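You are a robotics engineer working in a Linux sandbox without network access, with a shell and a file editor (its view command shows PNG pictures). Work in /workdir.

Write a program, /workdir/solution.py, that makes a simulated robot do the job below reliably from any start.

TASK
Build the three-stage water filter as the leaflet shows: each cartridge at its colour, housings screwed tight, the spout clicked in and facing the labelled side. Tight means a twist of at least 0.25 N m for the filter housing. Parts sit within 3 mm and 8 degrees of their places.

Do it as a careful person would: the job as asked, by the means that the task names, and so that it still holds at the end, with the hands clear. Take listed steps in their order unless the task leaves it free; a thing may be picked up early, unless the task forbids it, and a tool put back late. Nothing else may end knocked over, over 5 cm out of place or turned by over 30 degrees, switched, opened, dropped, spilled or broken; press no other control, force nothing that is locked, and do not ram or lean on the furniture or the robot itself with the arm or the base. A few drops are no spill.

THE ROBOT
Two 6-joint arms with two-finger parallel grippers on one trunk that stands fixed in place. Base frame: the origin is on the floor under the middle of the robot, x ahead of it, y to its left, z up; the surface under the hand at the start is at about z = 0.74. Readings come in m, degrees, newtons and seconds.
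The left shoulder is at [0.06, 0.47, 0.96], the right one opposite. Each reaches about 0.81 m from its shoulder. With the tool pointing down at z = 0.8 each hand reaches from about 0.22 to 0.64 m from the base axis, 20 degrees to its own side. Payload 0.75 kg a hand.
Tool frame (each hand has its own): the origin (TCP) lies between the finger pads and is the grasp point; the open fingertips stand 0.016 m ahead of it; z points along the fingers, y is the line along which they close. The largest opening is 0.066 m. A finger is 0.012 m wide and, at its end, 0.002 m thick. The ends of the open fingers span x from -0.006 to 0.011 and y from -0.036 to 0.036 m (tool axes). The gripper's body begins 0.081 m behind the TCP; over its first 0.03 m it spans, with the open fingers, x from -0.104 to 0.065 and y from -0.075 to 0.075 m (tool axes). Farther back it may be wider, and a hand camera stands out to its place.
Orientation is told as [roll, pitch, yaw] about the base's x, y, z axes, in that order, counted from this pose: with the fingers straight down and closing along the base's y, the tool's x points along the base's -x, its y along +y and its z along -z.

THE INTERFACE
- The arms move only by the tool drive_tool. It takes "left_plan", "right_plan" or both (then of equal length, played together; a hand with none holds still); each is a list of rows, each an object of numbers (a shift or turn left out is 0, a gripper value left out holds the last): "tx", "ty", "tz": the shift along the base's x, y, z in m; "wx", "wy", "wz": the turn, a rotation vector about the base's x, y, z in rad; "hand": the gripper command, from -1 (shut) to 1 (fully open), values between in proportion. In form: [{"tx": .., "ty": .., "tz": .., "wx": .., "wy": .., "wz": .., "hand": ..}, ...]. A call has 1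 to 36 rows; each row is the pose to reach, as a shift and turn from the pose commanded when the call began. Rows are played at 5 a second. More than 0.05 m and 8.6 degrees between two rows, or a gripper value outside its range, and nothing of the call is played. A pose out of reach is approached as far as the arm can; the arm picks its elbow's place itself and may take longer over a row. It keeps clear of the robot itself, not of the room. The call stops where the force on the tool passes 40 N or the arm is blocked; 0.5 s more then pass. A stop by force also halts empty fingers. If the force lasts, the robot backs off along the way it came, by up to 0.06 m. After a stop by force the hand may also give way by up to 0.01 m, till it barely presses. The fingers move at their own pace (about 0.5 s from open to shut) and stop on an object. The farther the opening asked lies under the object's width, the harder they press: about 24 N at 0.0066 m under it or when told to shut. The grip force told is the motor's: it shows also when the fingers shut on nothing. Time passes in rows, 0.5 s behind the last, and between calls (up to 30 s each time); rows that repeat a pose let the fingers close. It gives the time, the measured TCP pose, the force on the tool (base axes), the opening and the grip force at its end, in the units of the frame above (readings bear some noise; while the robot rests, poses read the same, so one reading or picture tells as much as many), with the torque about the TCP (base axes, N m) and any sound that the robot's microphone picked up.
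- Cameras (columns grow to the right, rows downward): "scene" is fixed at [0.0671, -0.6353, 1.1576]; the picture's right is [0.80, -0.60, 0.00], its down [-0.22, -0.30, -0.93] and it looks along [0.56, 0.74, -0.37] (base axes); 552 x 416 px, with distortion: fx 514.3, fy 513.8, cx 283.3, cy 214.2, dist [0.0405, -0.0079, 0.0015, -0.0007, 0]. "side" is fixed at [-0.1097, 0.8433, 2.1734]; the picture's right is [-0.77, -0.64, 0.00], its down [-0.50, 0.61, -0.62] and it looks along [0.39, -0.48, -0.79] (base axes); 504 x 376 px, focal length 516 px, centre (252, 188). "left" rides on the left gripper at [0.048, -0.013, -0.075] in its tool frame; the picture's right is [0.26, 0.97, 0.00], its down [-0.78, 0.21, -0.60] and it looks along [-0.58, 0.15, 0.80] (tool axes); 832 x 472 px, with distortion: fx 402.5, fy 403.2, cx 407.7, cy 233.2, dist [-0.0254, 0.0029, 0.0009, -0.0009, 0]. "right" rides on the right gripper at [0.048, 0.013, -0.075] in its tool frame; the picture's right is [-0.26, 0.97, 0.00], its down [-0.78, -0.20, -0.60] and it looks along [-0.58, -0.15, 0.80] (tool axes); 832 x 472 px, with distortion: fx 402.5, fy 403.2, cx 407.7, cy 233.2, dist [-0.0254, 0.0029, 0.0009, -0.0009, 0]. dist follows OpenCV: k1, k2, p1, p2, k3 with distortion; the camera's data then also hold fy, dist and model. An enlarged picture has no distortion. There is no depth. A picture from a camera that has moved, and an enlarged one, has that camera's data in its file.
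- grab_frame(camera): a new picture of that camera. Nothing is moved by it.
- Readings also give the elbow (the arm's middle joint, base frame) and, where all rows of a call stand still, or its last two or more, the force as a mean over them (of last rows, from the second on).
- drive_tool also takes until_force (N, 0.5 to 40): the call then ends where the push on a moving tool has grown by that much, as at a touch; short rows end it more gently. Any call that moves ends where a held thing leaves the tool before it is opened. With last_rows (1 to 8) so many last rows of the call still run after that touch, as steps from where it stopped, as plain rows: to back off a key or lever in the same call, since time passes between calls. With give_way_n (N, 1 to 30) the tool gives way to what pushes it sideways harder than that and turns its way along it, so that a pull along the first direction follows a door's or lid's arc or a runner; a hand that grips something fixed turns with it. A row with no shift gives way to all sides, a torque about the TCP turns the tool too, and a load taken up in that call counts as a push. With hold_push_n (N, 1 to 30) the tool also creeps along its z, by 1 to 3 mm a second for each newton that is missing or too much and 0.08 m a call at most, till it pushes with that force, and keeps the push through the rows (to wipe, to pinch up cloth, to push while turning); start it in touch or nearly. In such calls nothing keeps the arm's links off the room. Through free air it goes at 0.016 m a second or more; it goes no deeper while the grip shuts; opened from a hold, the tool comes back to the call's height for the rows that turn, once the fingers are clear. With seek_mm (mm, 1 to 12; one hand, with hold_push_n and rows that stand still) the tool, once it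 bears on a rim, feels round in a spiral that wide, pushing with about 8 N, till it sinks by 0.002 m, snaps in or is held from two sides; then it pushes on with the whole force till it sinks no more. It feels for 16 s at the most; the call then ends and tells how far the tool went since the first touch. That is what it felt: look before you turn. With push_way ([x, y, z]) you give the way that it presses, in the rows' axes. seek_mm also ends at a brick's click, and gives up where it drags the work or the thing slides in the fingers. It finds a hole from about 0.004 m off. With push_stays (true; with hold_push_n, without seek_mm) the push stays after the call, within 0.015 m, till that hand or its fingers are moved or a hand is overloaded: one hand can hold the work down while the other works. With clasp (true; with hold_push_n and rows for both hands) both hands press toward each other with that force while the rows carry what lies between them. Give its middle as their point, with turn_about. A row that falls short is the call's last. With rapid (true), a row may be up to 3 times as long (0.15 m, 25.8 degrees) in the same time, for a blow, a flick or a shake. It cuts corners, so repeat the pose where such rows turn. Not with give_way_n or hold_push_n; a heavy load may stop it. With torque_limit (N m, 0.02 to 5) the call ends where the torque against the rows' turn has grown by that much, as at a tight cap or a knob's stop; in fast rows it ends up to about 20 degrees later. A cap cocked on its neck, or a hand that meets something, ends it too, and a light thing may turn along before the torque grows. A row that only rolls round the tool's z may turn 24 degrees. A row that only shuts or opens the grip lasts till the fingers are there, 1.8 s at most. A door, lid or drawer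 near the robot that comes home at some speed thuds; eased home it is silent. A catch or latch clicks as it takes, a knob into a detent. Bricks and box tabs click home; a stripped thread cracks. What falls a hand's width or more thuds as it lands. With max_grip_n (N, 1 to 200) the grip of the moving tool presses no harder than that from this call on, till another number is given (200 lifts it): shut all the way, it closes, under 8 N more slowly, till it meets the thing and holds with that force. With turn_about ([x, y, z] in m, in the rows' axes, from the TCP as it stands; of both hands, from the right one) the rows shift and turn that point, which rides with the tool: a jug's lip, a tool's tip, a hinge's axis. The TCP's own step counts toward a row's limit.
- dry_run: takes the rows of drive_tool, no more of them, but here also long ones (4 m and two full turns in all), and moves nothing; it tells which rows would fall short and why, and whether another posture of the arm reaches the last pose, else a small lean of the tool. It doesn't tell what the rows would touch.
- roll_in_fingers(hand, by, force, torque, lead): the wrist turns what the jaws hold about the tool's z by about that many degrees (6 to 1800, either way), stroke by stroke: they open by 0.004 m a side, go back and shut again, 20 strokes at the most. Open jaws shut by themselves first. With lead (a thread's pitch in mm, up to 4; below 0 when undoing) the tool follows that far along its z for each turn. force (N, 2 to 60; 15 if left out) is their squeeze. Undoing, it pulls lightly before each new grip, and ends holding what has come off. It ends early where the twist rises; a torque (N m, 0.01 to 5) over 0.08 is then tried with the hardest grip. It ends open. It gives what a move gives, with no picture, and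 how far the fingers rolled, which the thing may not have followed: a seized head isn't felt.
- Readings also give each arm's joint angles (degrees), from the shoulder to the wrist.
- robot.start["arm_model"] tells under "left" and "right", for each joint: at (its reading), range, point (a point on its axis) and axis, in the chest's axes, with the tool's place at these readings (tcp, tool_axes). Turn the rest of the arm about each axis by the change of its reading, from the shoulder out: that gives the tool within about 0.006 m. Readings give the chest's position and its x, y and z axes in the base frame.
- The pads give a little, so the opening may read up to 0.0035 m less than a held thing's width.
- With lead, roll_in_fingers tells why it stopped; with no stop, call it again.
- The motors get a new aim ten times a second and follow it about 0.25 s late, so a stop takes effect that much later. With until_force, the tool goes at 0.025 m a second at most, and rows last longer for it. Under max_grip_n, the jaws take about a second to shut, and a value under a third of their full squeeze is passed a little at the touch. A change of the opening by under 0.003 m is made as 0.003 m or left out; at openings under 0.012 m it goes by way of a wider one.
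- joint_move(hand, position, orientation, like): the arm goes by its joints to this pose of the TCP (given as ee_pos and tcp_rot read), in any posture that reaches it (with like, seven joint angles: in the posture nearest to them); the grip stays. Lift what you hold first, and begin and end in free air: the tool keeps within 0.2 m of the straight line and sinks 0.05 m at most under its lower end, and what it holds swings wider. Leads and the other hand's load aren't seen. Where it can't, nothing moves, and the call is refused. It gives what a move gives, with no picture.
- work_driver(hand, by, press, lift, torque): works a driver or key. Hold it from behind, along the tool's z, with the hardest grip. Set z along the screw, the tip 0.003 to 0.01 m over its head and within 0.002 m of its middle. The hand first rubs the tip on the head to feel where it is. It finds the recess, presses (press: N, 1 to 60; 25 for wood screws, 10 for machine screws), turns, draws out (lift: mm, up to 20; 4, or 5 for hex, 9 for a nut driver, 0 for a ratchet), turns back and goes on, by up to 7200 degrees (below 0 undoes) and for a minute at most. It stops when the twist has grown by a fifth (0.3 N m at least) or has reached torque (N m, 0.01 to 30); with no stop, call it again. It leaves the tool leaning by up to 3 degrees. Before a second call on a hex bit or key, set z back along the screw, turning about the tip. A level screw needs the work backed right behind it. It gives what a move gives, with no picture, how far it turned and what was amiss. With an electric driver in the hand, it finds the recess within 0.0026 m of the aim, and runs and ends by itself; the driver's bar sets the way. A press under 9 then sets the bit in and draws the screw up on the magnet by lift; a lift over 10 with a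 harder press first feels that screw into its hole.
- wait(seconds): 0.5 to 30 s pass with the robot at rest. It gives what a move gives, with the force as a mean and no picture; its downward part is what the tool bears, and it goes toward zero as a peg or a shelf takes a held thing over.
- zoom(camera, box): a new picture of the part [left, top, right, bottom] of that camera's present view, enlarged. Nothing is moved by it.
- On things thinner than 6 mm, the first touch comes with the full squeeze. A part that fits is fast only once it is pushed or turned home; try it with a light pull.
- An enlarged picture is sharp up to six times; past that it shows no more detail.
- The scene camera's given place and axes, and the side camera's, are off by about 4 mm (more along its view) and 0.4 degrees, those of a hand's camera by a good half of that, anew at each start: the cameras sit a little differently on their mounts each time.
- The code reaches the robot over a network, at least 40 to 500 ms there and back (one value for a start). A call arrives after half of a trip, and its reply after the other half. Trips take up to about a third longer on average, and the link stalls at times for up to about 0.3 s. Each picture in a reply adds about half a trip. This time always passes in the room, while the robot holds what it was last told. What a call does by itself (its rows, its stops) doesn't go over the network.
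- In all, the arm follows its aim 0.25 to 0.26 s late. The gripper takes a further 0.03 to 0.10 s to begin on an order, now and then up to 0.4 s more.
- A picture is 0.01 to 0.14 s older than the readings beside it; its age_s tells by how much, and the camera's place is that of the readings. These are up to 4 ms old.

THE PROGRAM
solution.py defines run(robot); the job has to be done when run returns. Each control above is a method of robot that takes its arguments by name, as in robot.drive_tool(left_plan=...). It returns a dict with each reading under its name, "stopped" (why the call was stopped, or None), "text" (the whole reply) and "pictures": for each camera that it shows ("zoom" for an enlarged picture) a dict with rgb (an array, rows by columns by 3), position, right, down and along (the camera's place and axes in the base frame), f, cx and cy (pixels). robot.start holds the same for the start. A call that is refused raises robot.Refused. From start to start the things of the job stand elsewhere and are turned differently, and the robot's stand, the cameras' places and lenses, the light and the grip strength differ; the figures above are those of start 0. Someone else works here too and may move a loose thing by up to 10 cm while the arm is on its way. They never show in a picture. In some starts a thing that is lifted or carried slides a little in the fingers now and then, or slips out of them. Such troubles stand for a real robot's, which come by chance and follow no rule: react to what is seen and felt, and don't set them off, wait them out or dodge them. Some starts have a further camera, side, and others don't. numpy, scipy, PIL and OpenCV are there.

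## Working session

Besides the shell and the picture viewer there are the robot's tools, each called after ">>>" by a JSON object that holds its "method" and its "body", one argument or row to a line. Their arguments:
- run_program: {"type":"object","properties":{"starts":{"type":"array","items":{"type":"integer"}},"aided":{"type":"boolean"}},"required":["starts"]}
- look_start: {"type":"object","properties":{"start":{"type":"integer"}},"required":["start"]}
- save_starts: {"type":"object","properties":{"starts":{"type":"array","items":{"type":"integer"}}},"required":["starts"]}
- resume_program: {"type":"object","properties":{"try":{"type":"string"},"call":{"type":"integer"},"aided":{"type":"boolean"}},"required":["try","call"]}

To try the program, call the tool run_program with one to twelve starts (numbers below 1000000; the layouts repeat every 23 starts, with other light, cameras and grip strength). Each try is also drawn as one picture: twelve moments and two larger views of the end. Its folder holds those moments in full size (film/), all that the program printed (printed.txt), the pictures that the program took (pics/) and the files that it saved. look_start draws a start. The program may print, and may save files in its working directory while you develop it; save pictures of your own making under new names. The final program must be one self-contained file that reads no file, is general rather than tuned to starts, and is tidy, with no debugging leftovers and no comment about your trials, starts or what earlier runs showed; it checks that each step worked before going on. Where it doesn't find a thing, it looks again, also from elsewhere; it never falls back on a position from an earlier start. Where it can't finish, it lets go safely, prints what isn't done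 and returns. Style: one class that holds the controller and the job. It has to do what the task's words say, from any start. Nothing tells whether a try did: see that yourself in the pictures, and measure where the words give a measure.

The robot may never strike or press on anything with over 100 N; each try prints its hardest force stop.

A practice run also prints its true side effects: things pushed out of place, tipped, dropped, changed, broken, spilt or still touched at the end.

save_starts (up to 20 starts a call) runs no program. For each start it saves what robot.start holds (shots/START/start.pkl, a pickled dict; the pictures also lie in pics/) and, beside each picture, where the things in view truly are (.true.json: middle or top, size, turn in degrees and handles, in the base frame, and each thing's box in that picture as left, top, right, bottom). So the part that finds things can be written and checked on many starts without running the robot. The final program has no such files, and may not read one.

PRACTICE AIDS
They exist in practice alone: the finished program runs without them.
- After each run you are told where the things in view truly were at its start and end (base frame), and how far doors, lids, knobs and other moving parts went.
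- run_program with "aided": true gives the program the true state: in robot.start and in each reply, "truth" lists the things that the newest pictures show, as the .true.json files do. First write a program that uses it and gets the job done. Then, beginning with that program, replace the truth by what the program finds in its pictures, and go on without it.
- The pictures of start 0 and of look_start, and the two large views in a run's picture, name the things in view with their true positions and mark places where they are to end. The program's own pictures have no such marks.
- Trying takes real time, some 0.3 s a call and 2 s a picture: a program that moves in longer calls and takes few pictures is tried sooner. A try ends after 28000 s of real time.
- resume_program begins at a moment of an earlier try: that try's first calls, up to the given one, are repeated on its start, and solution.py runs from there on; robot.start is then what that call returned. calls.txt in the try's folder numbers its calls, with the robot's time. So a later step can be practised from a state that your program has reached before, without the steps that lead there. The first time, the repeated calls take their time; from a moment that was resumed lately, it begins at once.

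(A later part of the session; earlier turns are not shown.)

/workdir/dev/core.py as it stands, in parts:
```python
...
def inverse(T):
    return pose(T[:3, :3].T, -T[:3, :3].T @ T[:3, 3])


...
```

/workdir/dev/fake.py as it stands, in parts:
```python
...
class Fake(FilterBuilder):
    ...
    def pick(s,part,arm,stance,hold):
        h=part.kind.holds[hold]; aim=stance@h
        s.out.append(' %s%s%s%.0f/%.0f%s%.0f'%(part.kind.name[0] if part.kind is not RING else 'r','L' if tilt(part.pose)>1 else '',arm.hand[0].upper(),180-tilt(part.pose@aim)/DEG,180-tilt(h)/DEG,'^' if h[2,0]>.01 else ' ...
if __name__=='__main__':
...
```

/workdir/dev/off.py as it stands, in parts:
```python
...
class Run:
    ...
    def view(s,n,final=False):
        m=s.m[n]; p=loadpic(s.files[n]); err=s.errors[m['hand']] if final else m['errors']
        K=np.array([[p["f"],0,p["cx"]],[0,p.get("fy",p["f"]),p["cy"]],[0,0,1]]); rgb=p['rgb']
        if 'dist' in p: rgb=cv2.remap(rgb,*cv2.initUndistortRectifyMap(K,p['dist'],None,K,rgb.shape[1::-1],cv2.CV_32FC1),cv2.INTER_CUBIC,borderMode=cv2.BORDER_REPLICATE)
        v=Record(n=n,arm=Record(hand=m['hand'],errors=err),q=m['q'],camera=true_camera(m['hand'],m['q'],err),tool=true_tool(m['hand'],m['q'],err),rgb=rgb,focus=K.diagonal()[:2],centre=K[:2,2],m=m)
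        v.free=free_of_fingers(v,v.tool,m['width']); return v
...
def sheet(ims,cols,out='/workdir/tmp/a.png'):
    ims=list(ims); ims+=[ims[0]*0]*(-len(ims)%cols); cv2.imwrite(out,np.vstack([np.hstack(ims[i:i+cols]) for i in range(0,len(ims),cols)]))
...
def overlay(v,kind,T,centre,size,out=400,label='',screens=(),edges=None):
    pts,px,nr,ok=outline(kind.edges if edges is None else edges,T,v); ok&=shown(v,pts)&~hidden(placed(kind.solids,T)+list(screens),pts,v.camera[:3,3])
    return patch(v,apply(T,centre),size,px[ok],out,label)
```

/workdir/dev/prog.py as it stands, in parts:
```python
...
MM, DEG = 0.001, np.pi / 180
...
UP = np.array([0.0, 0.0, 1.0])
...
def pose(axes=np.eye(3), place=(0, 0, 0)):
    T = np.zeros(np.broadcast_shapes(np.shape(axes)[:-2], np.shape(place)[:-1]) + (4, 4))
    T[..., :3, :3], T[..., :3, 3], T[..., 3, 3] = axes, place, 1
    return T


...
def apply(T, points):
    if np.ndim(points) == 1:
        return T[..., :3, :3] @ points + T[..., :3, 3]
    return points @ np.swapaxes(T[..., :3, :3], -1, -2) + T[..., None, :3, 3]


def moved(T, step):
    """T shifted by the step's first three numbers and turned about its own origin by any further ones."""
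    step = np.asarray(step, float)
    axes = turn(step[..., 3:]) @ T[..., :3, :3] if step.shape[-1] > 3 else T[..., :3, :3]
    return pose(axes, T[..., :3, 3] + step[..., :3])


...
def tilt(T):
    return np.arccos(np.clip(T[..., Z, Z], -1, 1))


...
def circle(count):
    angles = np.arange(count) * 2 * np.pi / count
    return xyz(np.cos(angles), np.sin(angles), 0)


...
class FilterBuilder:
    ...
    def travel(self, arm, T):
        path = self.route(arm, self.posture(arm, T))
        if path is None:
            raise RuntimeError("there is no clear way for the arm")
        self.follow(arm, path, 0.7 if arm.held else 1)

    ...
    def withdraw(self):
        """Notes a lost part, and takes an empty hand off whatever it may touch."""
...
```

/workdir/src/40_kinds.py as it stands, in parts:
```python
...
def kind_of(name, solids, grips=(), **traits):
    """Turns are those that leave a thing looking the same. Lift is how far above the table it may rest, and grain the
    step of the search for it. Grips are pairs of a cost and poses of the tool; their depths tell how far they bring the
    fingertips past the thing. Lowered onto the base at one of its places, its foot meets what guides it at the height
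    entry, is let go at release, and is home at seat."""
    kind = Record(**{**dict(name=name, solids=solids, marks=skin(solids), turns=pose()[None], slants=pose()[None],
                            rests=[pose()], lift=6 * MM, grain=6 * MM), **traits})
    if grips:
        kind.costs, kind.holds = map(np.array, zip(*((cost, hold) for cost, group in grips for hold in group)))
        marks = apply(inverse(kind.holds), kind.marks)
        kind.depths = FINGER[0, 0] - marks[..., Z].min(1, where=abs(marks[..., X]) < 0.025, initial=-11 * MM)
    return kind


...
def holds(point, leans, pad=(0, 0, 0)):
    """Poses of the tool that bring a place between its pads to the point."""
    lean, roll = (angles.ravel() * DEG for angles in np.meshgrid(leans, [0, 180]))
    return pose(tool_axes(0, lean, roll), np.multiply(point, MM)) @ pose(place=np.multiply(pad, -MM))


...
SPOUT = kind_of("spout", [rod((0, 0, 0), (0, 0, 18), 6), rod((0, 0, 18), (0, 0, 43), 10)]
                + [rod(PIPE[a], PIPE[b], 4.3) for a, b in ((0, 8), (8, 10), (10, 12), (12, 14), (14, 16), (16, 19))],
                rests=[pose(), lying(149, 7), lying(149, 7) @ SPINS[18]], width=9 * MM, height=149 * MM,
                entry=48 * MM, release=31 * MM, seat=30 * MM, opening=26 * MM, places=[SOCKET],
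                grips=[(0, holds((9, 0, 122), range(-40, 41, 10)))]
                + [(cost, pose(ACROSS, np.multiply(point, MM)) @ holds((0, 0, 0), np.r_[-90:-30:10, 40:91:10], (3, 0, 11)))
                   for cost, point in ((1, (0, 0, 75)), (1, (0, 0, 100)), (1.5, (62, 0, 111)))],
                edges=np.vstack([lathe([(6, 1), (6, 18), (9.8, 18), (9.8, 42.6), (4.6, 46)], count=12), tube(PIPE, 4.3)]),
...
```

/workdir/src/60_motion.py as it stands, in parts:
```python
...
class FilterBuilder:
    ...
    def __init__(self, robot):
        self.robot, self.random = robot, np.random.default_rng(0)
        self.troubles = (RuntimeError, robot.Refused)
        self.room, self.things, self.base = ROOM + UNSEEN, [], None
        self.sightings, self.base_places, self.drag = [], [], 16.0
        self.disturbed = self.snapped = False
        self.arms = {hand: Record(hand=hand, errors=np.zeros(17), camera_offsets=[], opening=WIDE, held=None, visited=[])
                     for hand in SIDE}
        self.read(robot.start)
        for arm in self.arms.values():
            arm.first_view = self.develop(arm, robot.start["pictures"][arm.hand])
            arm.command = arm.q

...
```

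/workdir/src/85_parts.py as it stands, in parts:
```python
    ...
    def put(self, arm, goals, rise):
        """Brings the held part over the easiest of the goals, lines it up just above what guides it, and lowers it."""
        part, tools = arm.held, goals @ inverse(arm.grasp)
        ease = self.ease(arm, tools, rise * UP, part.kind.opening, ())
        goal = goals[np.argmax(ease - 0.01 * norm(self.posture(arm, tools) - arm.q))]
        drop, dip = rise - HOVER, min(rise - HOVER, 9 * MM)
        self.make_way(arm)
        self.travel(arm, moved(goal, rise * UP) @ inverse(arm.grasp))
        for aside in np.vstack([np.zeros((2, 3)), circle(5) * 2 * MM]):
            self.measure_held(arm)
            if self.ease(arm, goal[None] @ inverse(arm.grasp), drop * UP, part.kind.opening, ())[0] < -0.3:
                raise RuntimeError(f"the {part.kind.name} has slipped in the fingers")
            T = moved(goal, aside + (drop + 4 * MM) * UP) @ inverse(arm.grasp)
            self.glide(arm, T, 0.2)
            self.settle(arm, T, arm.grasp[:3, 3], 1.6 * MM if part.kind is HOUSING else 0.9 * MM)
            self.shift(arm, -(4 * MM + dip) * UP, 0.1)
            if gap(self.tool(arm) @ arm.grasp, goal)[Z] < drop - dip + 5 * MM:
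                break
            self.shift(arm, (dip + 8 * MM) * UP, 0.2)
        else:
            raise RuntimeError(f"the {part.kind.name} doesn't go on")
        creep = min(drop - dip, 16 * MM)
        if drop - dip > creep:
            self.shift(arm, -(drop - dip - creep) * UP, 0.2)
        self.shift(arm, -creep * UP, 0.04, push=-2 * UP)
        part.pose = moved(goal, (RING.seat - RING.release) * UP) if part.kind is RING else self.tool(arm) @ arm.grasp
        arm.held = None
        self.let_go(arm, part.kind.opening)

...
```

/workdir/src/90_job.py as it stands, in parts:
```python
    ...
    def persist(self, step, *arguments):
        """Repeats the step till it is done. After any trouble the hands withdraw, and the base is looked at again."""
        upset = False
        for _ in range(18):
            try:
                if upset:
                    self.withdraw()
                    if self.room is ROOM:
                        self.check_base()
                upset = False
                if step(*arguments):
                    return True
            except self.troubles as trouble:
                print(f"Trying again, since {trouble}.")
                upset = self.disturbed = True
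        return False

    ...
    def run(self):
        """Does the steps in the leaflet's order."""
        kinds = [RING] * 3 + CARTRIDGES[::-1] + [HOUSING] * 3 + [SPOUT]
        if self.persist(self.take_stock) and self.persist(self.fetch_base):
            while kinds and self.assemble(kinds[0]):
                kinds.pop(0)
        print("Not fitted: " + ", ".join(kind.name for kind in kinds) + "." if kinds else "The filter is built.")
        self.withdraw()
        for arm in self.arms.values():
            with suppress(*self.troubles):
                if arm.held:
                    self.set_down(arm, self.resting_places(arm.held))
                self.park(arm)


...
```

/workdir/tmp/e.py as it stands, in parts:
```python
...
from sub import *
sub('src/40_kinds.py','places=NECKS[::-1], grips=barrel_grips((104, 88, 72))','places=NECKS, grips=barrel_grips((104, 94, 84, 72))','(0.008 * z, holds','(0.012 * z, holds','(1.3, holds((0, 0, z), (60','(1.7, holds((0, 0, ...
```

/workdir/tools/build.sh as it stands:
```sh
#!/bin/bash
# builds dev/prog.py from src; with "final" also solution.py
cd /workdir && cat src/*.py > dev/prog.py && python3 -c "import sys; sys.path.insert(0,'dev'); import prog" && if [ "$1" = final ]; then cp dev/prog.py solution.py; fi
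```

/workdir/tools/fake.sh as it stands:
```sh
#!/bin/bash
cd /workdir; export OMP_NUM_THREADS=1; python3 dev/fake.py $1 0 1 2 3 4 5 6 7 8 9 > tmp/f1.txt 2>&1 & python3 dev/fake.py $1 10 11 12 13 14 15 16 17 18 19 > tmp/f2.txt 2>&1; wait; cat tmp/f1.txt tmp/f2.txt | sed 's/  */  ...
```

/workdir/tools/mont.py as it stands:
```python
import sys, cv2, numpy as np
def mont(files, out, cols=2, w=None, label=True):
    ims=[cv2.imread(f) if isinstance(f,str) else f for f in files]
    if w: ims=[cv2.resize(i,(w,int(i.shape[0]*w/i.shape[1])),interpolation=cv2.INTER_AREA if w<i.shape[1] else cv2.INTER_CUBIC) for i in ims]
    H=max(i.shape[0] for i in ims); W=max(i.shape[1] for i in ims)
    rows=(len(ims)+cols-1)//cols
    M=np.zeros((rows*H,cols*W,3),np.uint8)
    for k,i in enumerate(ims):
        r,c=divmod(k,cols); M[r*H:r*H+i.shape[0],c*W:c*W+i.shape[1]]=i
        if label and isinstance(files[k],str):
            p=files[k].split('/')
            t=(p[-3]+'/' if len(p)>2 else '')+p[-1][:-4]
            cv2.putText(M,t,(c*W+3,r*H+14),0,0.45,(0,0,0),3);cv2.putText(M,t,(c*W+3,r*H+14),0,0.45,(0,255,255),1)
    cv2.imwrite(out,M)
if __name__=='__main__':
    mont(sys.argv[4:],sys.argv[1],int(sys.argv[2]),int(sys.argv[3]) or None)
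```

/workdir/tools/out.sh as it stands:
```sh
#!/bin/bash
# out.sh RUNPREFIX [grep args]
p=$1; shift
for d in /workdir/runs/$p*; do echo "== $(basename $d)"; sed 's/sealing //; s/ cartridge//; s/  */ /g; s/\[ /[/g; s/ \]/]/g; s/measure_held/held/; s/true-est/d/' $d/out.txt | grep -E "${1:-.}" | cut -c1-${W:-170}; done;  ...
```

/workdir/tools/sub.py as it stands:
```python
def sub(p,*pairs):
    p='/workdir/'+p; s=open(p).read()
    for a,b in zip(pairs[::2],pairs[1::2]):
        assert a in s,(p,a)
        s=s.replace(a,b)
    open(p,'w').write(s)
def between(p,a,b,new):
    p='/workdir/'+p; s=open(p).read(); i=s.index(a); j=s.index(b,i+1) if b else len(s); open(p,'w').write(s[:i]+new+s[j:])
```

```bash
cd /workdir && ls runs | tail -30 | tr '\n' ' ' && cat > tmp/sp.py <<'EOF'
import sys; sys.path.insert(0,'dev')
from off import *
import os
for run in sorted(glob.glob('runs/02*')):
    try: R=Run(os.path.basename(run))
    except Exception as e: continue
    for r in getattr(R,'recs',[]):
        if r['kind']=='spout' and r['by'] in('measure_held','pick'):
            v=R.view(r['n'][0]); K=SPOUT
            g=r['guesses'][0]
            print(R.name,r['n'],r['by'],r['ok'],'grasp',np.round(gap(inverse(v.tool)@r['pose'],inverse(v.tool)@g)*np.r_[[1000]*3,[1/DEG]*3],1),'lean %.0f'%(180-tilt(v.tool)/DEG), 'cam in spout',np.round(apply(inverse(g),v.camera[:3,3])*1000))
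EOF
python3 tmp/sp.py | cut -c1-170 | head -60
```

```text
010_start14 011_start14 012_start14 013_start14 014_start14 015_start14 016_start14 017_start0 017_start12 017_start4 018_start0 018_start12 018_start4 019_start0 019_start4 019_start7 019_start9 020_start4 021_start4 022_start4 023_start4 024_start8 025_start17 025_start4 026_start1 026_start2 026_start3 026_start5 026_start6 026_start7 021_start4 [311] pick True grasp [-1.8  0.1  9.1 -0.6  0.9 -1.2] lean 2 cam in spout [ 62. -13. 274.]
021_start4 [318] measure_held False grasp [-357.5  -55.5   67.1   -1.2   -0.4  -28.5] lean 0 cam in spout [ 63. -14. 213.]
024_start8 [466] pick True grasp [-0.3 -0.2 -0.1  0.2  0.3 -0.2] lean 2 cam in spout [ 57. -12. 270.]
024_start8 [477] measure_held True grasp [-0.4 -0.4  2.   0.2 -1.   0.5] lean 0 cam in spout [ 57. -13. 210.]
025_start17 [195] pick True grasp [-0.3 -0.2 -0.2  0.1  0.2 -0.1] lean 2 cam in spout [ 61. -14. 268.]
025_start17 [201] measure_held True grasp [ 1.1 -0.2 -1.3  0.3 -0.3 -0.5] lean 0 cam in spout [ 61. -14. 208.]
025_start4 [209] pick True grasp [ 0.3 -0.1  0.1  0.1  0.2  0.2] lean 3 cam in spout [ 63. -16. 274.]
025_start4 [217] measure_held True grasp [ 0.1 -1.9 -0.4  1.   0.5 -1.3] lean 0 cam in spout [ 63. -14. 213.]
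026_start3 [470] pick True grasp [-0.2  0.1 -0.1  0.2  0.3 -0. ] lean 2 cam in spout [ 64. -10. 272.]
026_start3 [477] measure_held False grasp [0. 0. 0. 0. 0. 0.] lean 0 cam in spout [ 63. -11. 213.]
026_start3 [487] measure_held False grasp [0. 0. 0. 0. 0. 0.] lean 0 cam in spout [ 63. -11. 214.]
026_start3 [497] measure_held False grasp [0. 0. 0. 0. 0. 0.] lean 0 cam in spout [ 63. -11. 213.]
026_start3 [507] measure_held False grasp [0. 0. 0. 0. 0. 0.] lean 0 cam in spout [ 63. -11. 214.]
026_start3 [517] measure_held False grasp [0. 0. 0. 0. 0. 0.] lean 0 cam in spout [ 63. -11. 214.]
026_start3 [527] measure_held False grasp [0. 0. 0. 0. 0. 0.] lean 0 cam in spout [ 63. -11. 214.]
026_start3 [537] measure_held True grasp [-3.7  1.6 -1.9 -0.6 -0.8  0.5] lean 0 cam in spout [ 63. -11. 214.]
```

```bash
cd /workdir && cat > tmp/sp2.py <<'EOF'
import sys; sys.path.insert(0,'dev')
from off import *
ims=[]
for name,n in (('024_start8',477),('025_start17',201),('026_start3',477),('026_start3',470)):
    R=Run(name); r=[r for r in R.recs if r['n'][-1]==n][-1]; v=R.view(n); T=r['pose'] if r['ok'] else r['guesses'][0]
    ims.append(overlay(v,SPOUT,T,np.array([.02,0,.06]),.13,600,f'{name} {n}'))
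sheet(ims,2)
EOF
python3 tmp/sp2.py
```

```text
(no output)
```

View /workdir/tmp/a.png

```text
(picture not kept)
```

```bash
cd /workdir && python3 - <<'EOF'
import sys; sys.path.insert(0,'tools')
from sub import *
sub('src/40_kinds.py',
'''                grips=[(0, holds((9, 0, 122), range(-40, 41, 10)))]
''','''                aside=(0, 32 * MM, 0), grips=[*zip((0, 0.8), np.split(holds((9, 0, 122), range(-40, 41, 10)), 2))]
''',
'rests=[pose()], lift=6 * MM, grain=6 * MM)','rests=[pose()], lift=6 * MM, grain=6 * MM, aside=(0, 0, 0))',
'''entry, is let go at release, and is home at seat."""''','''entry, is let go at release, and is home at seat. In the fingers it is looked at a little aside, if what lies under it
    could be mistaken for it."""''',
'((1, (0, 0, 75)), (1, (0, 0, 100)), (1.5, (62, 0, 111)))','((1.5, (0, 0, 75)), (1.5, (0, 0, 100)), (2, (62, 0, 111)))')
sub('src/85_parts.py',
'''        self.travel(arm, moved(goal, rise * UP) @ inverse(arm.grasp))
        for aside in np.vstack([np.zeros((2, 3)), circle(5) * 2 * MM]):
''','''        for offset in np.vstack([np.zeros((2, 3)), circle(5) * 2 * MM]):
            self.travel(arm, goal @ pose(place=rise * UP + part.kind.aside) @ inverse(arm.grasp))
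''','T = moved(goal, aside + (drop','T = moved(goal, offset + (drop')
sub('dev/fake.py',"'^' if h[2,0]>.01 else '_'","('o' if h[0,0]>0 else 's') if part.kind is SPOUT else '^' if h[2,0]>.01 else '_'")
EOF
tools/build.sh && tools/fake.sh 1 | awk '{print $1,$2,$3,$4,$5,$(NF-7),$(NF-6),$(NF-4),$(NF-2),$NF}'; grep -c '!' tmp/f1.txt tmp/f2.txt; grep -o '![^!|]*' tmp/f1.txt tmp/f2.txt | cut -c1-80 | sort | uniq -c
```

```text
0 [ 326. 3. -112.] hLR10/80^72 sR30/30s122 519 1413s 17
1 [346. 30. -71.] ... hLR40/50_72 sR30/30s122 498 1341s 14
2 [ 325. -2. -111.] hLR50/40_84 sR0/0s122 531 1419s 18
3 [ 332. 2. -109.] hLR40/50_72 sR30/30s122 504 1336s 16
4 [ 344. -50. -105.] hR30/30_72 sR30/30s122 491 1285s 15
5 [369. -39. -44.] ... hLR40/50^72 sR0/0o122 495 1337s 15
6 [323. 32. -74.] .... hLR30/60_72 sR0/0s122 505 1363s 15
7 [344. 3. -57.] ....... hLR14/80^84 sR30/30s122 529 1482s 18
8 [347. -3. -70.] .. hR20/20_72 sR0/0s122 490 1317s 19
9 [352. -42. -62.] ...... hLR40/50_72 sR30/30s122 518 1417s 20
10 [309. -78. -97.] ... hLR40/50_72 sR10/10o122 500 1326s 16
11 [327. 31. -72.] ... hLR50/40_94 sR0/0s122 498 1361s 16
12 [ 328. -58. -114.] hLR50/40_84 sR0/0s122 523 1405s 17
13 [330. 15. -87.] ... hR20/20_72 sR0/0s122 498 1323s 16
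14 [ 314. -3. -109.] hLR40/50_72 sR30/30s122 497 1309s 14
15 [358. -41. -54.] .... hLR40/50_72 sR0/0o122 503 1360s 16
16 [332. 32. -69.] ...... hLR40/50_72 sR30/30s122 519 1420s 17
17 [361. -0. -62.] .. hR20/20_72 sR30/30s122 490 1329s 15
18 [ 358. -58. -106.] arm. sR30/30s122 496 1316s 18
19 [355. -38. -65.] .... hLR50/40_72 sR10/10s122 503 1385s 18
tmp/f1.txt:0
tmp/f2.txt:1
      1 tmp/f2.txt:!there is no clear way for the arm. sR30/30s122 
```

```bash
cd /workdir && python3 - <<'EOF'
import sys; sys.path.insert(0,'tools')
from sub import *
sub('src/90_job.py','''        self.withdraw()
        for arm in self.arms.values():
            with suppress(*self.troubles):
''','''        with suppress(*self.troubles):
            self.withdraw()
        for arm in self.arms.values():
            with suppress(*self.troubles):
''')
sub('src/60_motion.py','(RuntimeError, robot.Refused)','(RuntimeError, ValueError, robot.Refused)')
EOF
tools/build.sh; cat solution.py; grep '^18' tmp/f2.txt
```

```text
import sys; sys.path.insert(0,'/workdir/dev')
from devc import *
def run(robot):
    print=divert(); c=Dev(robot)
    try: c.run()
    except Exception: print(traceback.format_exc())
    finally: c.save()
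18 [ 358.  -58. -106.] .. rL20/20^13 rL0/0_15 rL10/0_15 oL30/30_62 bL20/20_62 wL20/20_62 hR20/20_72 hR20/20_72 hLR61/30^104 !there is no clear way for the arm. sR30/30s122 | 496 calls 1316s cpu 18
```

>>> {"method": "run_program", "body": {
  "starts": [1,2,3,5,6,7],
  "aided": true
}}

```text
start 1: the program ran to its end; ended at 2657 s after 952 calls; force stops 0; side effects: none; picture: runs/027_start1/film.png
truly, at the start (base frame, m): filter base middle [0.523, 0.011, 0.77], turned -13.0 degrees; sealing ring middle [0.476, 0.309, 0.753], turned -81.0 degrees; white filter cartridge middle [0.634, 0.432, 0.79], turned -81.0 degrees; sealing ring middle [0.563, 0.324, 0.753], turned -81.0 degrees; black filter cartridge middle [0.461, 0.403, 0.79], turned -81.0 degrees; sealing ring middle [0.65, 0.338, 0.753], turned -81.0 degrees; orange filter cartridge middle [0.547, 0.417, 0.79], turned -81.0 degrees; filter housing middle [0.465, -0.304, 0.772], turned 87.0 degrees; filter housing middle [0.566, -0.239, 0.801], turned -87.0 degrees; filter housing middle [0.654, -0.234, 0.801], turned -87.0 degrees; filter spout middle [0.57, -0.339, 0.818], turned -87.0 degrees
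truly, at the end (base frame, m): filter base middle [0.333, -0.007, 0.77], turned -59.0 degrees; sealing ring middle [0.364, -0.059, 0.771], turned 131.0 degrees; white filter cartridge middle [0.277, 0.085, 0.831], turned -145.0 degrees; sealing ring middle [0.321, 0.013, 0.771], turned -131.0 degrees; black filter cartridge middle [0.321, 0.013, 0.831], turned -132.0 degrees; sealing ring middle [0.277, 0.086, 0.771], turned -135.0 degrees; orange filter cartridge middle [0.363, -0.059, 0.831], turned -173.0 degrees; filter housing middle [0.363, -0.059, 0.831], turned -34.0 degrees; filter housing middle [0.277, 0.085, 0.831], turned -7.0 degrees; filter housing middle [0.32, 0.013, 0.831], turned -27.0 degrees; filter spout middle [0.51, 0.129, 0.748], turned -69.0 degrees; cartridge tray middle [0.557, 0.367, 0.747], turned -80.0 degrees; housing tray middle [0.568, -0.284, 0.751], turned -87.0 degrees

start 2: the program ran to its end; ended at 1791 s after 645 calls; force stops 3, the hardest at 40 N; side effects: none; picture: runs/027_start2/film.png
truly, at the start (base frame, m): filter base middle [0.565, 0.04, 0.77], turned 94.0 degrees; sealing ring middle [0.48, 0.319, 0.753], turned -93.0 degrees; white filter cartridge middle [0.66, 0.406, 0.79], turned -93.0 degrees; sealing ring middle [0.568, 0.315, 0.753], turned -93.0 degrees; black filter cartridge middle [0.484, 0.414, 0.79], turned -93.0 degrees; sealing ring middle [0.656, 0.311, 0.753], turned -93.0 degrees; orange filter cartridge middle [0.572, 0.41, 0.79], turned -93.0 degrees; filter housing middle [0.474, -0.239, 0.772], turned -103.0 degrees; filter housing middle [0.577, -0.221, 0.801], turned -93.0 degrees; filter housing middle [0.665, -0.225, 0.801], turned -93.0 degrees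; filter spout middle [0.571, -0.321, 0.818], turned -93.0 degrees; cartridge tray middle [0.57, 0.36, 0.747], turned -93.0 degrees; housing tray middle [0.575, -0.266, 0.751], turned -93.0 degrees
truly, at the end (base frame, m): filter base middle [0.346, -0.051, 0.77], turned -115.0 degrees; sealing ring middle [0.321, -0.105, 0.771], turned 132.0 degrees; white filter cartridge middle [0.394, 0.046, 0.831], turned -154.0 degrees; sealing ring middle [0.356, -0.029, 0.771], turned -136.0 degrees; black filter cartridge middle [0.357, -0.03, 0.831], turned -148.0 degrees; sealing ring middle [0.393, 0.046, 0.771], turned -129.0 degrees; orange filter cartridge middle [0.321, -0.106, 0.831], turned 169.0 degrees; filter housing middle [0.321, -0.105, 0.831], turned -53.0 degrees; filter housing middle [0.393, 0.046, 0.831], turned -12.0 degrees; filter housing middle [0.357, -0.029, 0.831], turned -43.0 degrees; filter spout middle [0.266, -0.153, 0.846], turned -113.0 degrees; cartridge tray middle [0.57, 0.36, 0.747], turned -93.0 degrees; housing tray middle [0.575, -0.266, 0.751], turned -93.0 degrees

start 3: the program ran to its end; ended at 2020 s after 750 calls; force stops 1, the hardest at 40 N; side effects: none; picture: runs/027_start3/film.png
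truly, at the start (base frame, m): filter base middle [0.52, -0.016, 0.77], turned 179.0 degrees; sealing ring middle [0.458, 0.225, 0.753], turned -98.0 degrees; white filter cartridge middle [0.646, 0.293, 0.79], turned -98.0 degrees; sealing ring middle [0.545, 0.212, 0.753], turned -98.0 degrees; black filter cartridge middle [0.472, 0.319, 0.79], turned -98.0 degrees; sealing ring middle [0.632, 0.199, 0.753], turned -98.0 degrees; orange filter cartridge middle [0.559, 0.306, 0.79], turned -98.0 degrees; filter housing middle [0.402, -0.327, 0.768], turned 83.0 degrees; filter housing middle [0.582, -0.312, 0.801], turned -94.0 degrees; filter housing middle [0.67, -0.319, 0.801], turned -94.0 degrees; filter spout middle [0.574, -0.412, 0.818], turned -94.0 degrees; cartridge tray middle [0.552, 0.256, 0.747], turned -98.0 degrees; housing tray middle [0.579, -0.357, 0.751], turned -94.0 degrees
truly, at the end (base frame, m): filter base middle [0.323, -0.01, 0.77], turned -120.0 degrees; sealing ring middle [0.294, -0.062, 0.771], turned 115.0 degrees; white filter cartridge middle [0.377, 0.083, 0.831], turned -167.0 degrees; sealing ring middle [0.335, 0.011, 0.771], turned -135.0 degrees; black filter cartridge middle [0.336, 0.01, 0.831], turned -135.0 degrees; sealing ring middle [0.377, 0.083, 0.771], turned -126.0 degrees; orange filter cartridge middle [0.293, -0.061, 0.831], turned 176.0 degrees; filter housing middle [0.293, -0.062, 0.831], turned -80.0 degrees; filter housing middle [0.377, 0.083, 0.831], turned -5.0 degrees; filter housing middle [0.335, 0.011, 0.831], turned -59.0 degrees; filter spout middle [0.259, -0.022, 0.768], turned -66.0 degrees; housing tray middle [0.577, -0.358, 0.751], turned -94.0 degrees; cartridge tray middle [0.552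, 0.256, 0.747], turned -98.0 degrees

start 5: the program ran to its end; ended at 2553 s after 996 calls; force stops 0; side effects: none; picture: runs/027_start5/film.png
truly, at the start (base frame, m): filter base middle [0.484, -0.076, 0.77], turned 11.0 degrees; sealing ring middle [0.46, 0.239, 0.753], turned -93.0 degrees; white filter cartridge middle [0.64, 0.325, 0.79], turned -93.0 degrees; sealing ring middle [0.548, 0.234, 0.753], turned -93.0 degrees; black filter cartridge middle [0.465, 0.333, 0.79], turned -93.0 degrees; sealing ring middle [0.636, 0.23, 0.753], turned -93.0 degrees; orange filter cartridge middle [0.553, 0.329, 0.79], turned -93.0 degrees; filter housing middle [0.399, -0.311, 0.768], turned 97.0 degrees; filter housing middle [0.58, -0.317, 0.801], turned -91.0 degrees; filter housing middle [0.668, -0.319, 0.801], turned -91.0 degrees; filter spout middle [0.577, -0.417, 0.818], turned -91.0 degrees
truly, at the end (base frame, m): filter base middle [0.362, 0.006, 0.77], turned -64.0 degrees; sealing ring middle [0.389, -0.048, 0.771], turned 46.0 degrees; white filter cartridge middle [0.316, 0.103, 0.831], turned -170.0 degrees; sealing ring middle [0.351, 0.028, 0.771], turned -124.0 degrees; black filter cartridge middle [0.351, 0.028, 0.831], turned -152.0 degrees; sealing ring middle [0.315, 0.102, 0.771], turned -120.0 degrees; orange filter cartridge middle [0.525, -0.056, 0.759], turned -79.0 degrees; filter housing middle [0.389, -0.048, 0.831], turned -171.0 degrees; filter housing middle [0.315, 0.103, 0.831], turned 14.0 degrees; filter housing middle [0.352, 0.028, 0.831], turned -31.0 degrees; filter spout middle [0.393, -0.122, 0.846], turned -57.0 degrees; housing tray middle [0.578, -0.362, 0.751], turned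 -92.0 degrees; cartridge tray middle [0.55, 0.279, 0.747], turned -93.0 degrees

start 6: the program ran to its end; ended at 1377 s after 557 calls; force stops 1, the hardest at 40 N; side effects: none; picture: runs/027_start6/film.png
truly, at the start (base frame, m): filter base middle [0.522, 0.082, 0.77], turned -9.0 degrees; sealing ring middle [0.467, 0.291, 0.753], turned -94.0 degrees; white filter cartridge middle [0.65, 0.373, 0.79], turned -94.0 degrees; sealing ring middle [0.555, 0.285, 0.753], turned -94.0 degrees; black filter cartridge middle [0.474, 0.386, 0.79], turned -94.0 degrees; sealing ring middle [0.643, 0.278, 0.753], turned -94.0 degrees; orange filter cartridge middle [0.562, 0.379, 0.79], turned -94.0 degrees; filter housing middle [0.471, -0.286, 0.772], turned 84.0 degrees; filter housing middle [0.573, -0.222, 0.801], turned -96.0 degrees; filter housing middle [0.661, -0.232, 0.801], turned -96.0 degrees; filter spout middle [0.561, -0.321, 0.818], turned -96.0 degrees
truly, at the end (base frame, m): filter base middle [0.318, 0.002, 0.77], turned -58.0 degrees; sealing ring middle [0.35, -0.048, 0.771], turned 84.0 degrees; white filter cartridge middle [0.261, 0.093, 0.831], turned 176.0 degrees; sealing ring middle [0.305, 0.023, 0.771], turned -132.0 degrees; black filter cartridge middle [0.306, 0.022, 0.831], turned -137.0 degrees; sealing ring middle [0.26, 0.094, 0.771], turned -136.0 degrees; orange filter cartridge middle [0.35, -0.048, 0.831], turned -166.0 degrees; filter housing middle [0.35, -0.048, 0.831], turned -45.0 degrees; filter housing middle [0.26, 0.093, 0.831], turned 21.0 degrees; filter housing middle [0.305, 0.023, 0.831], turned -25.0 degrees; filter spout middle [0.362, -0.12, 0.846], turned -54.0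 degrees; cartridge tray middle [0.558, 0.33, 0.747], turned -94.0 degrees; housing tray middle [0.567, -0.268, 0.751], turned -97.0 degrees

start 7: the program ran to its end; ended at 2135 s after 793 calls; force stops 0; side effects: none; picture: runs/027_start7/film.png
truly, at the start (base frame, m): filter base middle [0.599, 0.035, 0.77], turned 71.0 degrees; sealing ring middle [0.464, 0.331, 0.753], turned -94.0 degrees; white filter cartridge middle [0.646, 0.414, 0.79], turned -94.0 degrees; sealing ring middle [0.552, 0.325, 0.753], turned -94.0 degrees; black filter cartridge middle [0.47, 0.426, 0.79], turned -94.0 degrees; sealing ring middle [0.64, 0.319, 0.753], turned -94.0 degrees; orange filter cartridge middle [0.558, 0.42, 0.79], turned -94.0 degrees; filter housing middle [0.492, -0.257, 0.772], turned 2.0 degrees; filter housing middle [0.546, -0.24, 0.801], turned -98.0 degrees; filter housing middle [0.634, -0.252, 0.801], turned -98.0 degrees; filter spout middle [0.532, -0.339, 0.818], turned -98.0 degrees; cartridge tray middle [0.555, 0.37, 0.747], turned -94.0 degrees; housing tray middle [0.541, -0.285, 0.751], turned -98.0 degrees
truly, at the end (base frame, m): filter base middle [0.338, -0.009, 0.77], turned -55.0 degrees; sealing ring middle [0.373, -0.058, 0.771], turned 46.0 degrees; white filter cartridge middle [0.276, 0.079, 0.831], turned 166.0 degrees; sealing ring middle [0.325, 0.01, 0.771], turned -138.0 degrees; black filter cartridge middle [0.325, 0.01, 0.831], turned -118.0 degrees; sealing ring middle [0.277, 0.079, 0.771], turned -139.0 degrees; orange filter cartridge middle [0.27, -0.188, 0.759], turned 78.0 degrees; filter housing middle [0.373, -0.059, 0.831], turned 55.0 degrees; filter housing middle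 [0.276, 0.079, 0.831], turned -2.0 degrees; filter housing middle [0.325, 0.01, 0.831], turned -25.0 degrees; filter spout middle [0.34, -0.503, 0.748], turned 98.0 degrees; cartridge tray middle [0.554, 0.37, 0.747], turned -94.0 degrees; housing tray middle [0.54, -0.285, 0.751], turned -98.0 degrees
```

```bash
cd /workdir && for s in 1 3; do W=150 tools/out.sh 027_start$s 'HOLD|Trying|HEARD|STOP|SEARCH|SCREW|CLICK|FAIL|spout|Not|held' | awk '{k=$0; gsub(/[-0-9. ]+/,"",k); c[k]++; if(c[k]<=4 || $1=="HOLD") print}' | cut -c1-140; done
```

```text
== 027_start1
HOLD 133 ring left lean 10/10 camz 0.2 z14 q [-22. 43. 83. 7. 61. 51.] slant 0
 rec 141 held ring OK e0.77 c0.65 est [60.2 -0.5 68.4] t1.3 d [1.2 -0.2 -1.4] t1.0
HOLD 158 ring left lean 0/0 camz -0.0 z15 q [-16. 44. 79. -2. 57. -121.] slant 0
 rec 168 held ring OK e0.78 c0.65 est [-23.6 -1.9 66.3] t0.3 d [0.6 0.6 -0.3] t1.0
HOLD 183 ring left lean 10/0 camz -0.0 z15 q [-13. 54. 61. 1. 57. -115.] slant -10
 rec 193 held ring OK e0.78 c0.65 est [-109. -2.2 62.5] t1.8 d [0.8 0.7 -0.5] t0.0
HOLD 211 orange left lean 20/20 camz -0.3 z62 q [-12. 34. 94. 21. 45. -73.] slant 0
 rec 219 held orange OK e0.74 c0.77 est [60.7 -1.6 119.2] t0.4 d [-0.3 -0.9 0.8] t1.0
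HOLD 234 black left lean 0/0 camz -0.0 z62 q [-8. 26. 106. -3. 50. 23.] slant 0
 rec 244 held black OK e0.75 c0.77 est [-23.7 1.3 119.5] t1.5 d [0.1 0. 0.5] t2.0
HOLD 258 white left lean 10/10 camz -0.2 z62 q [-3. 49. 62. -3. 60. 1.] slant 0
 rec 267 held white OK e0.75 c0.67 est [-108.5 1.2 119.9] t0.4 d [0.1 1. 0.1] t0.0
HOLD 281 housing right lean 20/20 camz -0.3 z72 q [27. 38. 83. -10. 39. 28.] slant 0
 rec 293 held housing OK e0.63 c0.48 est [-111.9 -0.6 211.8] t0.2 d [0.6 -0.2 0.2] t0.0
SCREW 337 True 0.15 0.15 0.15! 0.4!
HOLD 346 housing right lean 20/20 camz -0.3 z72 q [21. 54. 52. 1. 53. 0.] slant 0
 rec 357 held housing OK e0.64 c0.47 est [-23.9 -4.1 200.9] t0.4 d [0.2 -0.4 0.1] t0.0
SCREW 404 True 0.15 0.15 0.15! 0.4!
HOLD 413 housing right lean 60/30 camz 0.5 z72 q [-3. 44. 108. 75. 63. -146.] slant 0
 rec 423 held housing OK e0.47 c0.73 est [60.5 5. 208.7] t0.1 d [0.4 -0.8 0.3] t0.0
SCREW 469 True 0.15 0.15 0.15! 0.4!
 rec 477 inspect spout OK e0.84 c0.73 est [419.1 63.6 77.] t1.9 yaw -27.0 d [-0.3 2.8 1.] t2.0
HOLD 477 spout right lean 22/20 camz 0.3 z122 q [16. 30. 87. -7. 40. -160.] slant 0
 rec 479 pick spout FAIL e0.66 c0.00 est [419.1 63.6 77.] t1.9 yaw -27.0 d [-0.3 2.8 1.] t2.0
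Trying again, since the spout is no longer where it was.
 rec 485 inspect base FAIL e0.61 c0.48 est [-0. 0. 30.5] t0.0 d [0. 0. 0.] t0.0
 rec 489 inspect spout OK e0.87 c0.76 est [419.8 62.7 78.1] t2.3 yaw -28.7 d [-1. 3.8 -0.1] t2.0
HOLD 489 spout right lean 2/0 camz -0.0 z122 q [14. 41. 64. 0. 71. -165.] slant 0
 rec 500 held spout OK e0.68 c0.67 est [155.8 -4.5 104.1] t9.0 yaw -0.2 d [0.3 5.7 33.9] t0.0
 rec 509 inspect spout FAIL e0.25 c0.65 est [126.5 -0.8 103.9] t0.3 yaw -0.1 d [-29.8 -110.7 -75.9] t110.0
 rec 509 inspect spout FAIL e0.25 c0.65 est [126.5 -0.8 103.9] t0.3 yaw -0.1 d [-29.8 -110.7 -75.9] t110.0
SEARCH 509 spout
 rec 516 spot spout FAIL e0.30 c0.41 est [126.5 -0.8 103.9] t0.3 yaw -0.1 d [-29.8 -110.7 -75.9] t110.0
 rec 516 spot spout OK e0.68 c0.86 est [69.3 -60.2 26.8] t110.0 yaw 25.6 d [27.4 -51.3 1.2] t110.0
 rec 520 inspect spout OK e0.83 c0.75 est [70.3 -61.4 27.2] t111.0 yaw 26.4 d [26.4 -50.2 0.8] t110.0
Trying again, since the spout doesn't sit right.
 rec 526 inspect base FAIL e0.67 c0.54 est [-0. 0. 30.5] t0.0 d [0. 0. 0.] t0.0
 rec 530 inspect spout OK e0.75 c0.74 est [70.1 -61.7 26.2] t111.4 yaw 26.6 d [26.5 -49.8 1.8] t110.0
 rec 541 inspect spout FAIL e0.09 c0.64 est [80.2 -78.9 26.2] t111.4 yaw 26.6 d [-20.4 35.1 -18.2] t93.0
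HOLD 541 spout right lean 27/70 camz 0.9 z76 q [67. 39. 99. -29. 56. 120.] slant 0
 rec 559 held spout OK e0.45 c0.77 est [160.9 -2. 164.5] t32.9 yaw 0.1 d [-1. 0.2 -27.5] t2.0
 rec 572 inspect spout FAIL e0.16 c0.64 est [123.9 0.3 106.5] t0.6 yaw 0.2 d [38.3 27.6 -90.5] t68.0
SEARCH 572 spout
 rec 579 spot spout FAIL e0.31 c0.64 est [123.9 0.3 106.5] t0.6 yaw 0.2 d [38.3 27.6 -90.5] t68.0
 rec 579 spot spout FAIL e0.31 c0.64 est [123.9 0.3 106.5] t0.6 yaw 0.2 d [38.3 27.6 -90.5] t68.0
 rec 587 spot spout FAIL e0.27 c0.54 est [123.9 0.3 106.5] t0.6 yaw 0.2 d [38.3 27.6 -90.5] t68.0
Trying again, since the spout isn't to be seen.
SEARCH 625 spout
Trying again, since the spout isn't to be seen.
SEARCH 678 spout
Trying again, since the spout isn't to be seen.
 rec 727 inspect base FAIL e0.66 c0.55 est [-0. -0. 30.5] t0.0 d [0. 0. 0.] t0.0
Trying again, since the spout isn't to be seen.
 rec 790 spot spout OK e0.61 c0.70 est [141.2 19.4 29.1] t76.2 yaw 164.4 d [20.9 8.5 -13.1] t68.0
Trying again, since the spout doesn't sit right.
 rec 800 inspect base FAIL e0.68 c0.41 est [-0. -0. 30.5] t0.0 d [0. 0. 0.] t0.0
HOLD 804 spout right lean 30/90 camz -1.0 z114 q [43. 35. 93. 20. 24. -87.] slant 0
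 rec 806 pick spout FAIL e0.22 c0.00 est [142.1 15.7 31.] t74.1 yaw 171.5 d [20.1 12.1 -15.] t68.0
Trying again, since the spout is no longer where it was.
HOLD 817 spout right lean 28/90 camz -1.0 z114 q [41. 36. 89. 24. 30. -90.] slant 0
 rec 819 pick spout FAIL e0.16 c0.00 est [141.9 16. 32.7] t72.2 yaw 172.2 d [20.3 11.9 -16.7] t68.0
Trying again, since the spout is no longer where it was.
HOLD 829 spout right lean 27/90 camz -1.0 z114 q [42. 37. 88. 20. 30. -85.] slant 0
 rec 831 pick spout FAIL e0.24 c0.00 est [143.3 17.9 32.2] t73.3 yaw 170.7 d [18.8 9.9 -16.2] t68.0
Trying again, since the spout is no longer where it was.
Trying again, since the spout can't be reached.
HOLD 907 spout left lean 42/40 camz 0.6 z117 q [-43. 62. 55. -51. 46. 26.] slant 0
 rec 928 held spout OK e0.56 c0.75 est [171.6 -2.1 115.2] t17.2 yaw 1.4 d [-21.3 -3.1 24.8] t6.0
Trying again, since the spout has slipped in the fingers.
 rec 937 held spout OK e0.67 c0.72 est [-365.8 215.7 180.9] t24.5 yaw -114.6 d [-8.7 -3.6 59.1] t32.0
Trying again, since a move would leave the arm's reach.
STEP 948 spout FAILED t2647 
Not fitted: spout.
17:17
== 027_start3
HOLD 128 ring left lean 1/0 camz 0.0 z15 q [-30. 42. 84. -1. 53. -106.] slant 0
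 rec 137 held ring OK e0.76 c0.62 est [60.2 -0.8 64.9] t0.3 d [-0.2 0.8 -0.9] t1.0
HOLD 150 ring left lean 1/0 camz -0.0 z15 q [-28. 47. 73. -2. 58. -104.] slant 0
 rec 163 held ring OK e0.77 c0.65 est [-24.3 -0.7 67.2] t0.6 d [0.1 0.6 -0.2] t1.0
HOLD 176 ring left lean 10/0 camz -0.0 z15 q [-26. 59. 50. 2. 61. -105.] slant -10
 rec 188 held ring OK e0.78 c0.65 est [-106.6 -0.3 65.9] t1.6 d [-0.4 -0.3 0.1] t1.0
HOLD 201 orange left lean 10/10 camz -0.2 z62 q [-21. 41. 78. 9. 56. -59.] slant 0
 rec 214 held orange OK e0.77 c0.74 est [61.1 -1.8 119.7] t0.3 d [-0. 0. 0.3] t0.0
HOLD 230 black left lean 0/0 camz -0.0 z62 q [-20. 30. 98. -1. 52. 94.] slant 0
 rec 239 held black OK e0.74 c0.77 est [-22.6 1.6 123.9] t0.4 d [-0.4 0.1 0.1] t0.0
HOLD 256 white left lean 20/20 camz -0.3 z62 q [-16. 49. 63. -1. 47. 1.] slant 0
 rec 266 held white OK e0.76 c0.75 est [-107.9 -1.4 120.9] t0.7 d [-0. 0.3 0.1] t1.0
HOLD 281 housing right lean 30/30 camz -0.5 z84 q [27. 39. 82. -38. 50. 82.] slant 0
 rec 290 held housing OK e0.62 c0.45 est [-107.6 0.3 216.8] t1.3 d [0. -0. 0.2] t1.0
SCREW 335 True 0.15 0.15 0.15! 0.4!
HOLD 344 housing right lean 20/20 camz -0.3 z72 q [14. 53. 55. -1. 52. -7.] slant 0
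 rec 353 held housing OK e0.64 c0.40 est [-23.2 -0.7 204.] t1.1 d [0.3 0.2 1.] t1.0
SCREW 396 True 0.15 0.15 0.15! 0.4!
HOLD 407 housing right lean 40/50 camz -0.8 z72 q [1. 29. 126. 67. 43. 36.] slant 0
 rec 418 held housing OK e0.53 c0.56 est [50.2 -10.8 210.] t4.2 d [9.7 13. -1.] t1.0
 rec 423 held housing OK e0.53 c0.40 est [56.9 -3.4 217.5] t4.3 d [13. 18.3 -12.5] t10.0
SCREW 467 True 0.15 0.15 0.15! 0.4!
 rec 475 inspect spout OK e0.88 c0.82 est [210.3 443.7 78.4] t2.0 yaw 26.8 d [0.1 -0.2 -0.4] t2.0
HOLD 475 spout right lean 32/30 camz 0.5 z122 q [10. 26. 99. -18. 25. -157.] slant 0
 rec 477 pick spout FAIL e0.64 c0.00 est [210.3 443.7 78.4] t2.0 yaw 26.8 d [0.1 -0.2 -0.4] t2.0
Trying again, since the spout is no longer where it was.
 rec 483 inspect base FAIL e0.68 c0.59 est [-0. 0. 30.5] t0.0 d [0. 0. 0.] t0.0
 rec 487 inspect spout OK e0.83 c0.56 est [210.3 443.5 78.6] t2.3 yaw 26.5 d [0.1 0.1 -0.6] t2.0
HOLD 487 spout right lean 32/30 camz 0.5 z122 q [10. 26. 99. -19. 25. -155.] slant 0
 rec 490 pick spout FAIL e0.68 c0.03 est [210.3 443.5 78.6] t2.3 yaw 26.5 d [0.1 0.1 -0.6] t2.0
Trying again, since the spout is no longer where it was.
 rec 496 inspect base FAIL e0.57 c0.49 est [-0. 0. 30.5] t0.0 d [0. 0. 0.] t0.0
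 rec 500 inspect spout OK e0.86 c0.75 est [211. 443.5 78.5] t2.3 yaw 24.9 d [-0.6 0.1 -0.5] t2.0
HOLD 500 spout right lean 32/30 camz 0.5 z122 q [10. 26. 99. -20. 25. -153.] slant 0
 rec 502 pick spout FAIL e0.66 c0.00 est [211. 443.5 78.5] t2.3 yaw 24.9 d [-0.6 0.1 -0.5] t2.0
Trying again, since the spout is no longer where it was.
 rec 508 inspect base FAIL e0.64 c0.56 est [-0. 0. 30.5] t0.0 d [0. 0. 0.] t0.0
 rec 512 inspect spout OK e0.87 c0.74 est [205.8 443.9 79.] t2.0 yaw 26.0 d [4.6 -0.3 -1.] t2.0
HOLD 512 spout right lean 32/30 camz 0.5 z122 q [9. 26. 99. -18. 25. -155.] slant 0
 rec 514 pick spout FAIL e0.69 c0.51 est [205.8 443.9 79.] t2.0 yaw 26.0 d [4.6 -0.3 -1.] t2.0
Trying again, since the spout is no longer where it was.
HOLD 525 spout right lean 32/30 camz 0.5 z122 q [10. 26. 99. -19. 25. -155.] slant 0
HOLD 537 spout right lean 32/30 camz 0.5 z122 q [10. 26. 99. -19. 25. -154.] slant 0
HOLD 549 spout right lean 33/30 camz 0.5 z122 q [10. 25. 100. -20. 24. -153.] slant 0
 rec 557 inspect base FAIL e0.61 c0.42 est [0. 0. 30.5] t0.0 d [0. 0. 0.] t0.0
HOLD 561 spout right lean 32/30 camz 0.5 z122 q [10. 26. 99. -19. 25. -156.] slant 0
HOLD 573 spout right lean 33/30 camz 0.5 z122 q [10. 26. 99. -20. 24. -154.] slant 0
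HOLD 585 spout right lean 32/30 camz 0.5 z122 q [10. 26. 99. -20. 25. -153.] slant 0
HOLD 597 spout right lean 32/30 camz 0.5 z122 q [10. 26. 99. -19. 25. -154.] slant 0
 rec 606 held spout OK e0.44 c0.77 est [156.3 8.2 175.1] t7.4 yaw 0.3 d [0.9 -8.4 -36.1] t1.0
 rec 621 inspect spout FAIL e0.43 c0.56 est [128.5 1.1 103.2] t1.0 yaw -0.6 d [-108.7 -34.1 -75.2] t110.0
Trying again, since the spout doesn't sit right.
 rec 631 inspect spout FAIL e0.39 c0.74 est [118.9 2. 87.7] t18.4 yaw 131.9 d [-99.1 -34.9 -59.7] t110.0
 rec 631 inspect spout FAIL e0.39 c0.74 est [118.9 2. 87.7] t18.4 yaw 131.9 d [-99.1 -34.9 -59.7] t110.0
SEARCH 631 spout
 rec 639 spot spout FAIL e0.36 c0.68 est [118.9 2. 87.7] t18.4 yaw 131.9 d [-99.1 -34.9 -59.7] t110.0
 rec 639 spot spout FAIL e0.36 c0.68 est [118.9 2. 87.7] t18.4 yaw 131.9 d [-99.1 -34.9 -59.7] t110.0
 rec 647 spot spout OK e0.59 c0.82 est [70. -52.7 10.8] t90.8 yaw -118.2 d [-50.2 19.8 17.2] t110.0
 rec 651 inspect spout FAIL e0.50 c0.63 est [70. -52.7 10.8] t90.8 yaw -118.2 d [-50.2 19.8 17.2] t110.0
Trying again, since the spout can't be reached.
SEARCH 657 base
Trying again, since the spout can't be reached.
SEARCH 684 spout
 rec 691 spot spout FAIL e0.42 c0.87 est [74.3 -71.2 24.4] t95.9 yaw -138.6 d [-54.5 38.3 3.6] t110.0
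 rec 691 spot spout FAIL e0.42 c0.87 est [74.3 -71.2 24.4] t95.9 yaw -138.6 d [-54.5 38.3 3.6] t110.0
 rec 708 spot spout OK e0.59 c0.66 est [72.4 -66.6 8.8] t90.7 yaw -125.5 d [-52.6 33.6 19.2] t110.0
Trying again, since the spout isn't seen well enough.
Trying again, since the spout can't be reached.
STOP r 734 [52.9 -77.9 139.3] q6 47 w 49.7 0.1 F [8.3, 13.1, 2.9] tz 0.13 stopped: stopped in row 9 (right hand): the force on the tool pass
Trying again, since stopped in row 9 (right hand): the force on the tool passed its limit at 40 N (the readings are from after the stop); th
Trying again, since the spout can't be reached.
STEP 747 spout FAILED t2011 
Not fitted: spout.
17:17
```

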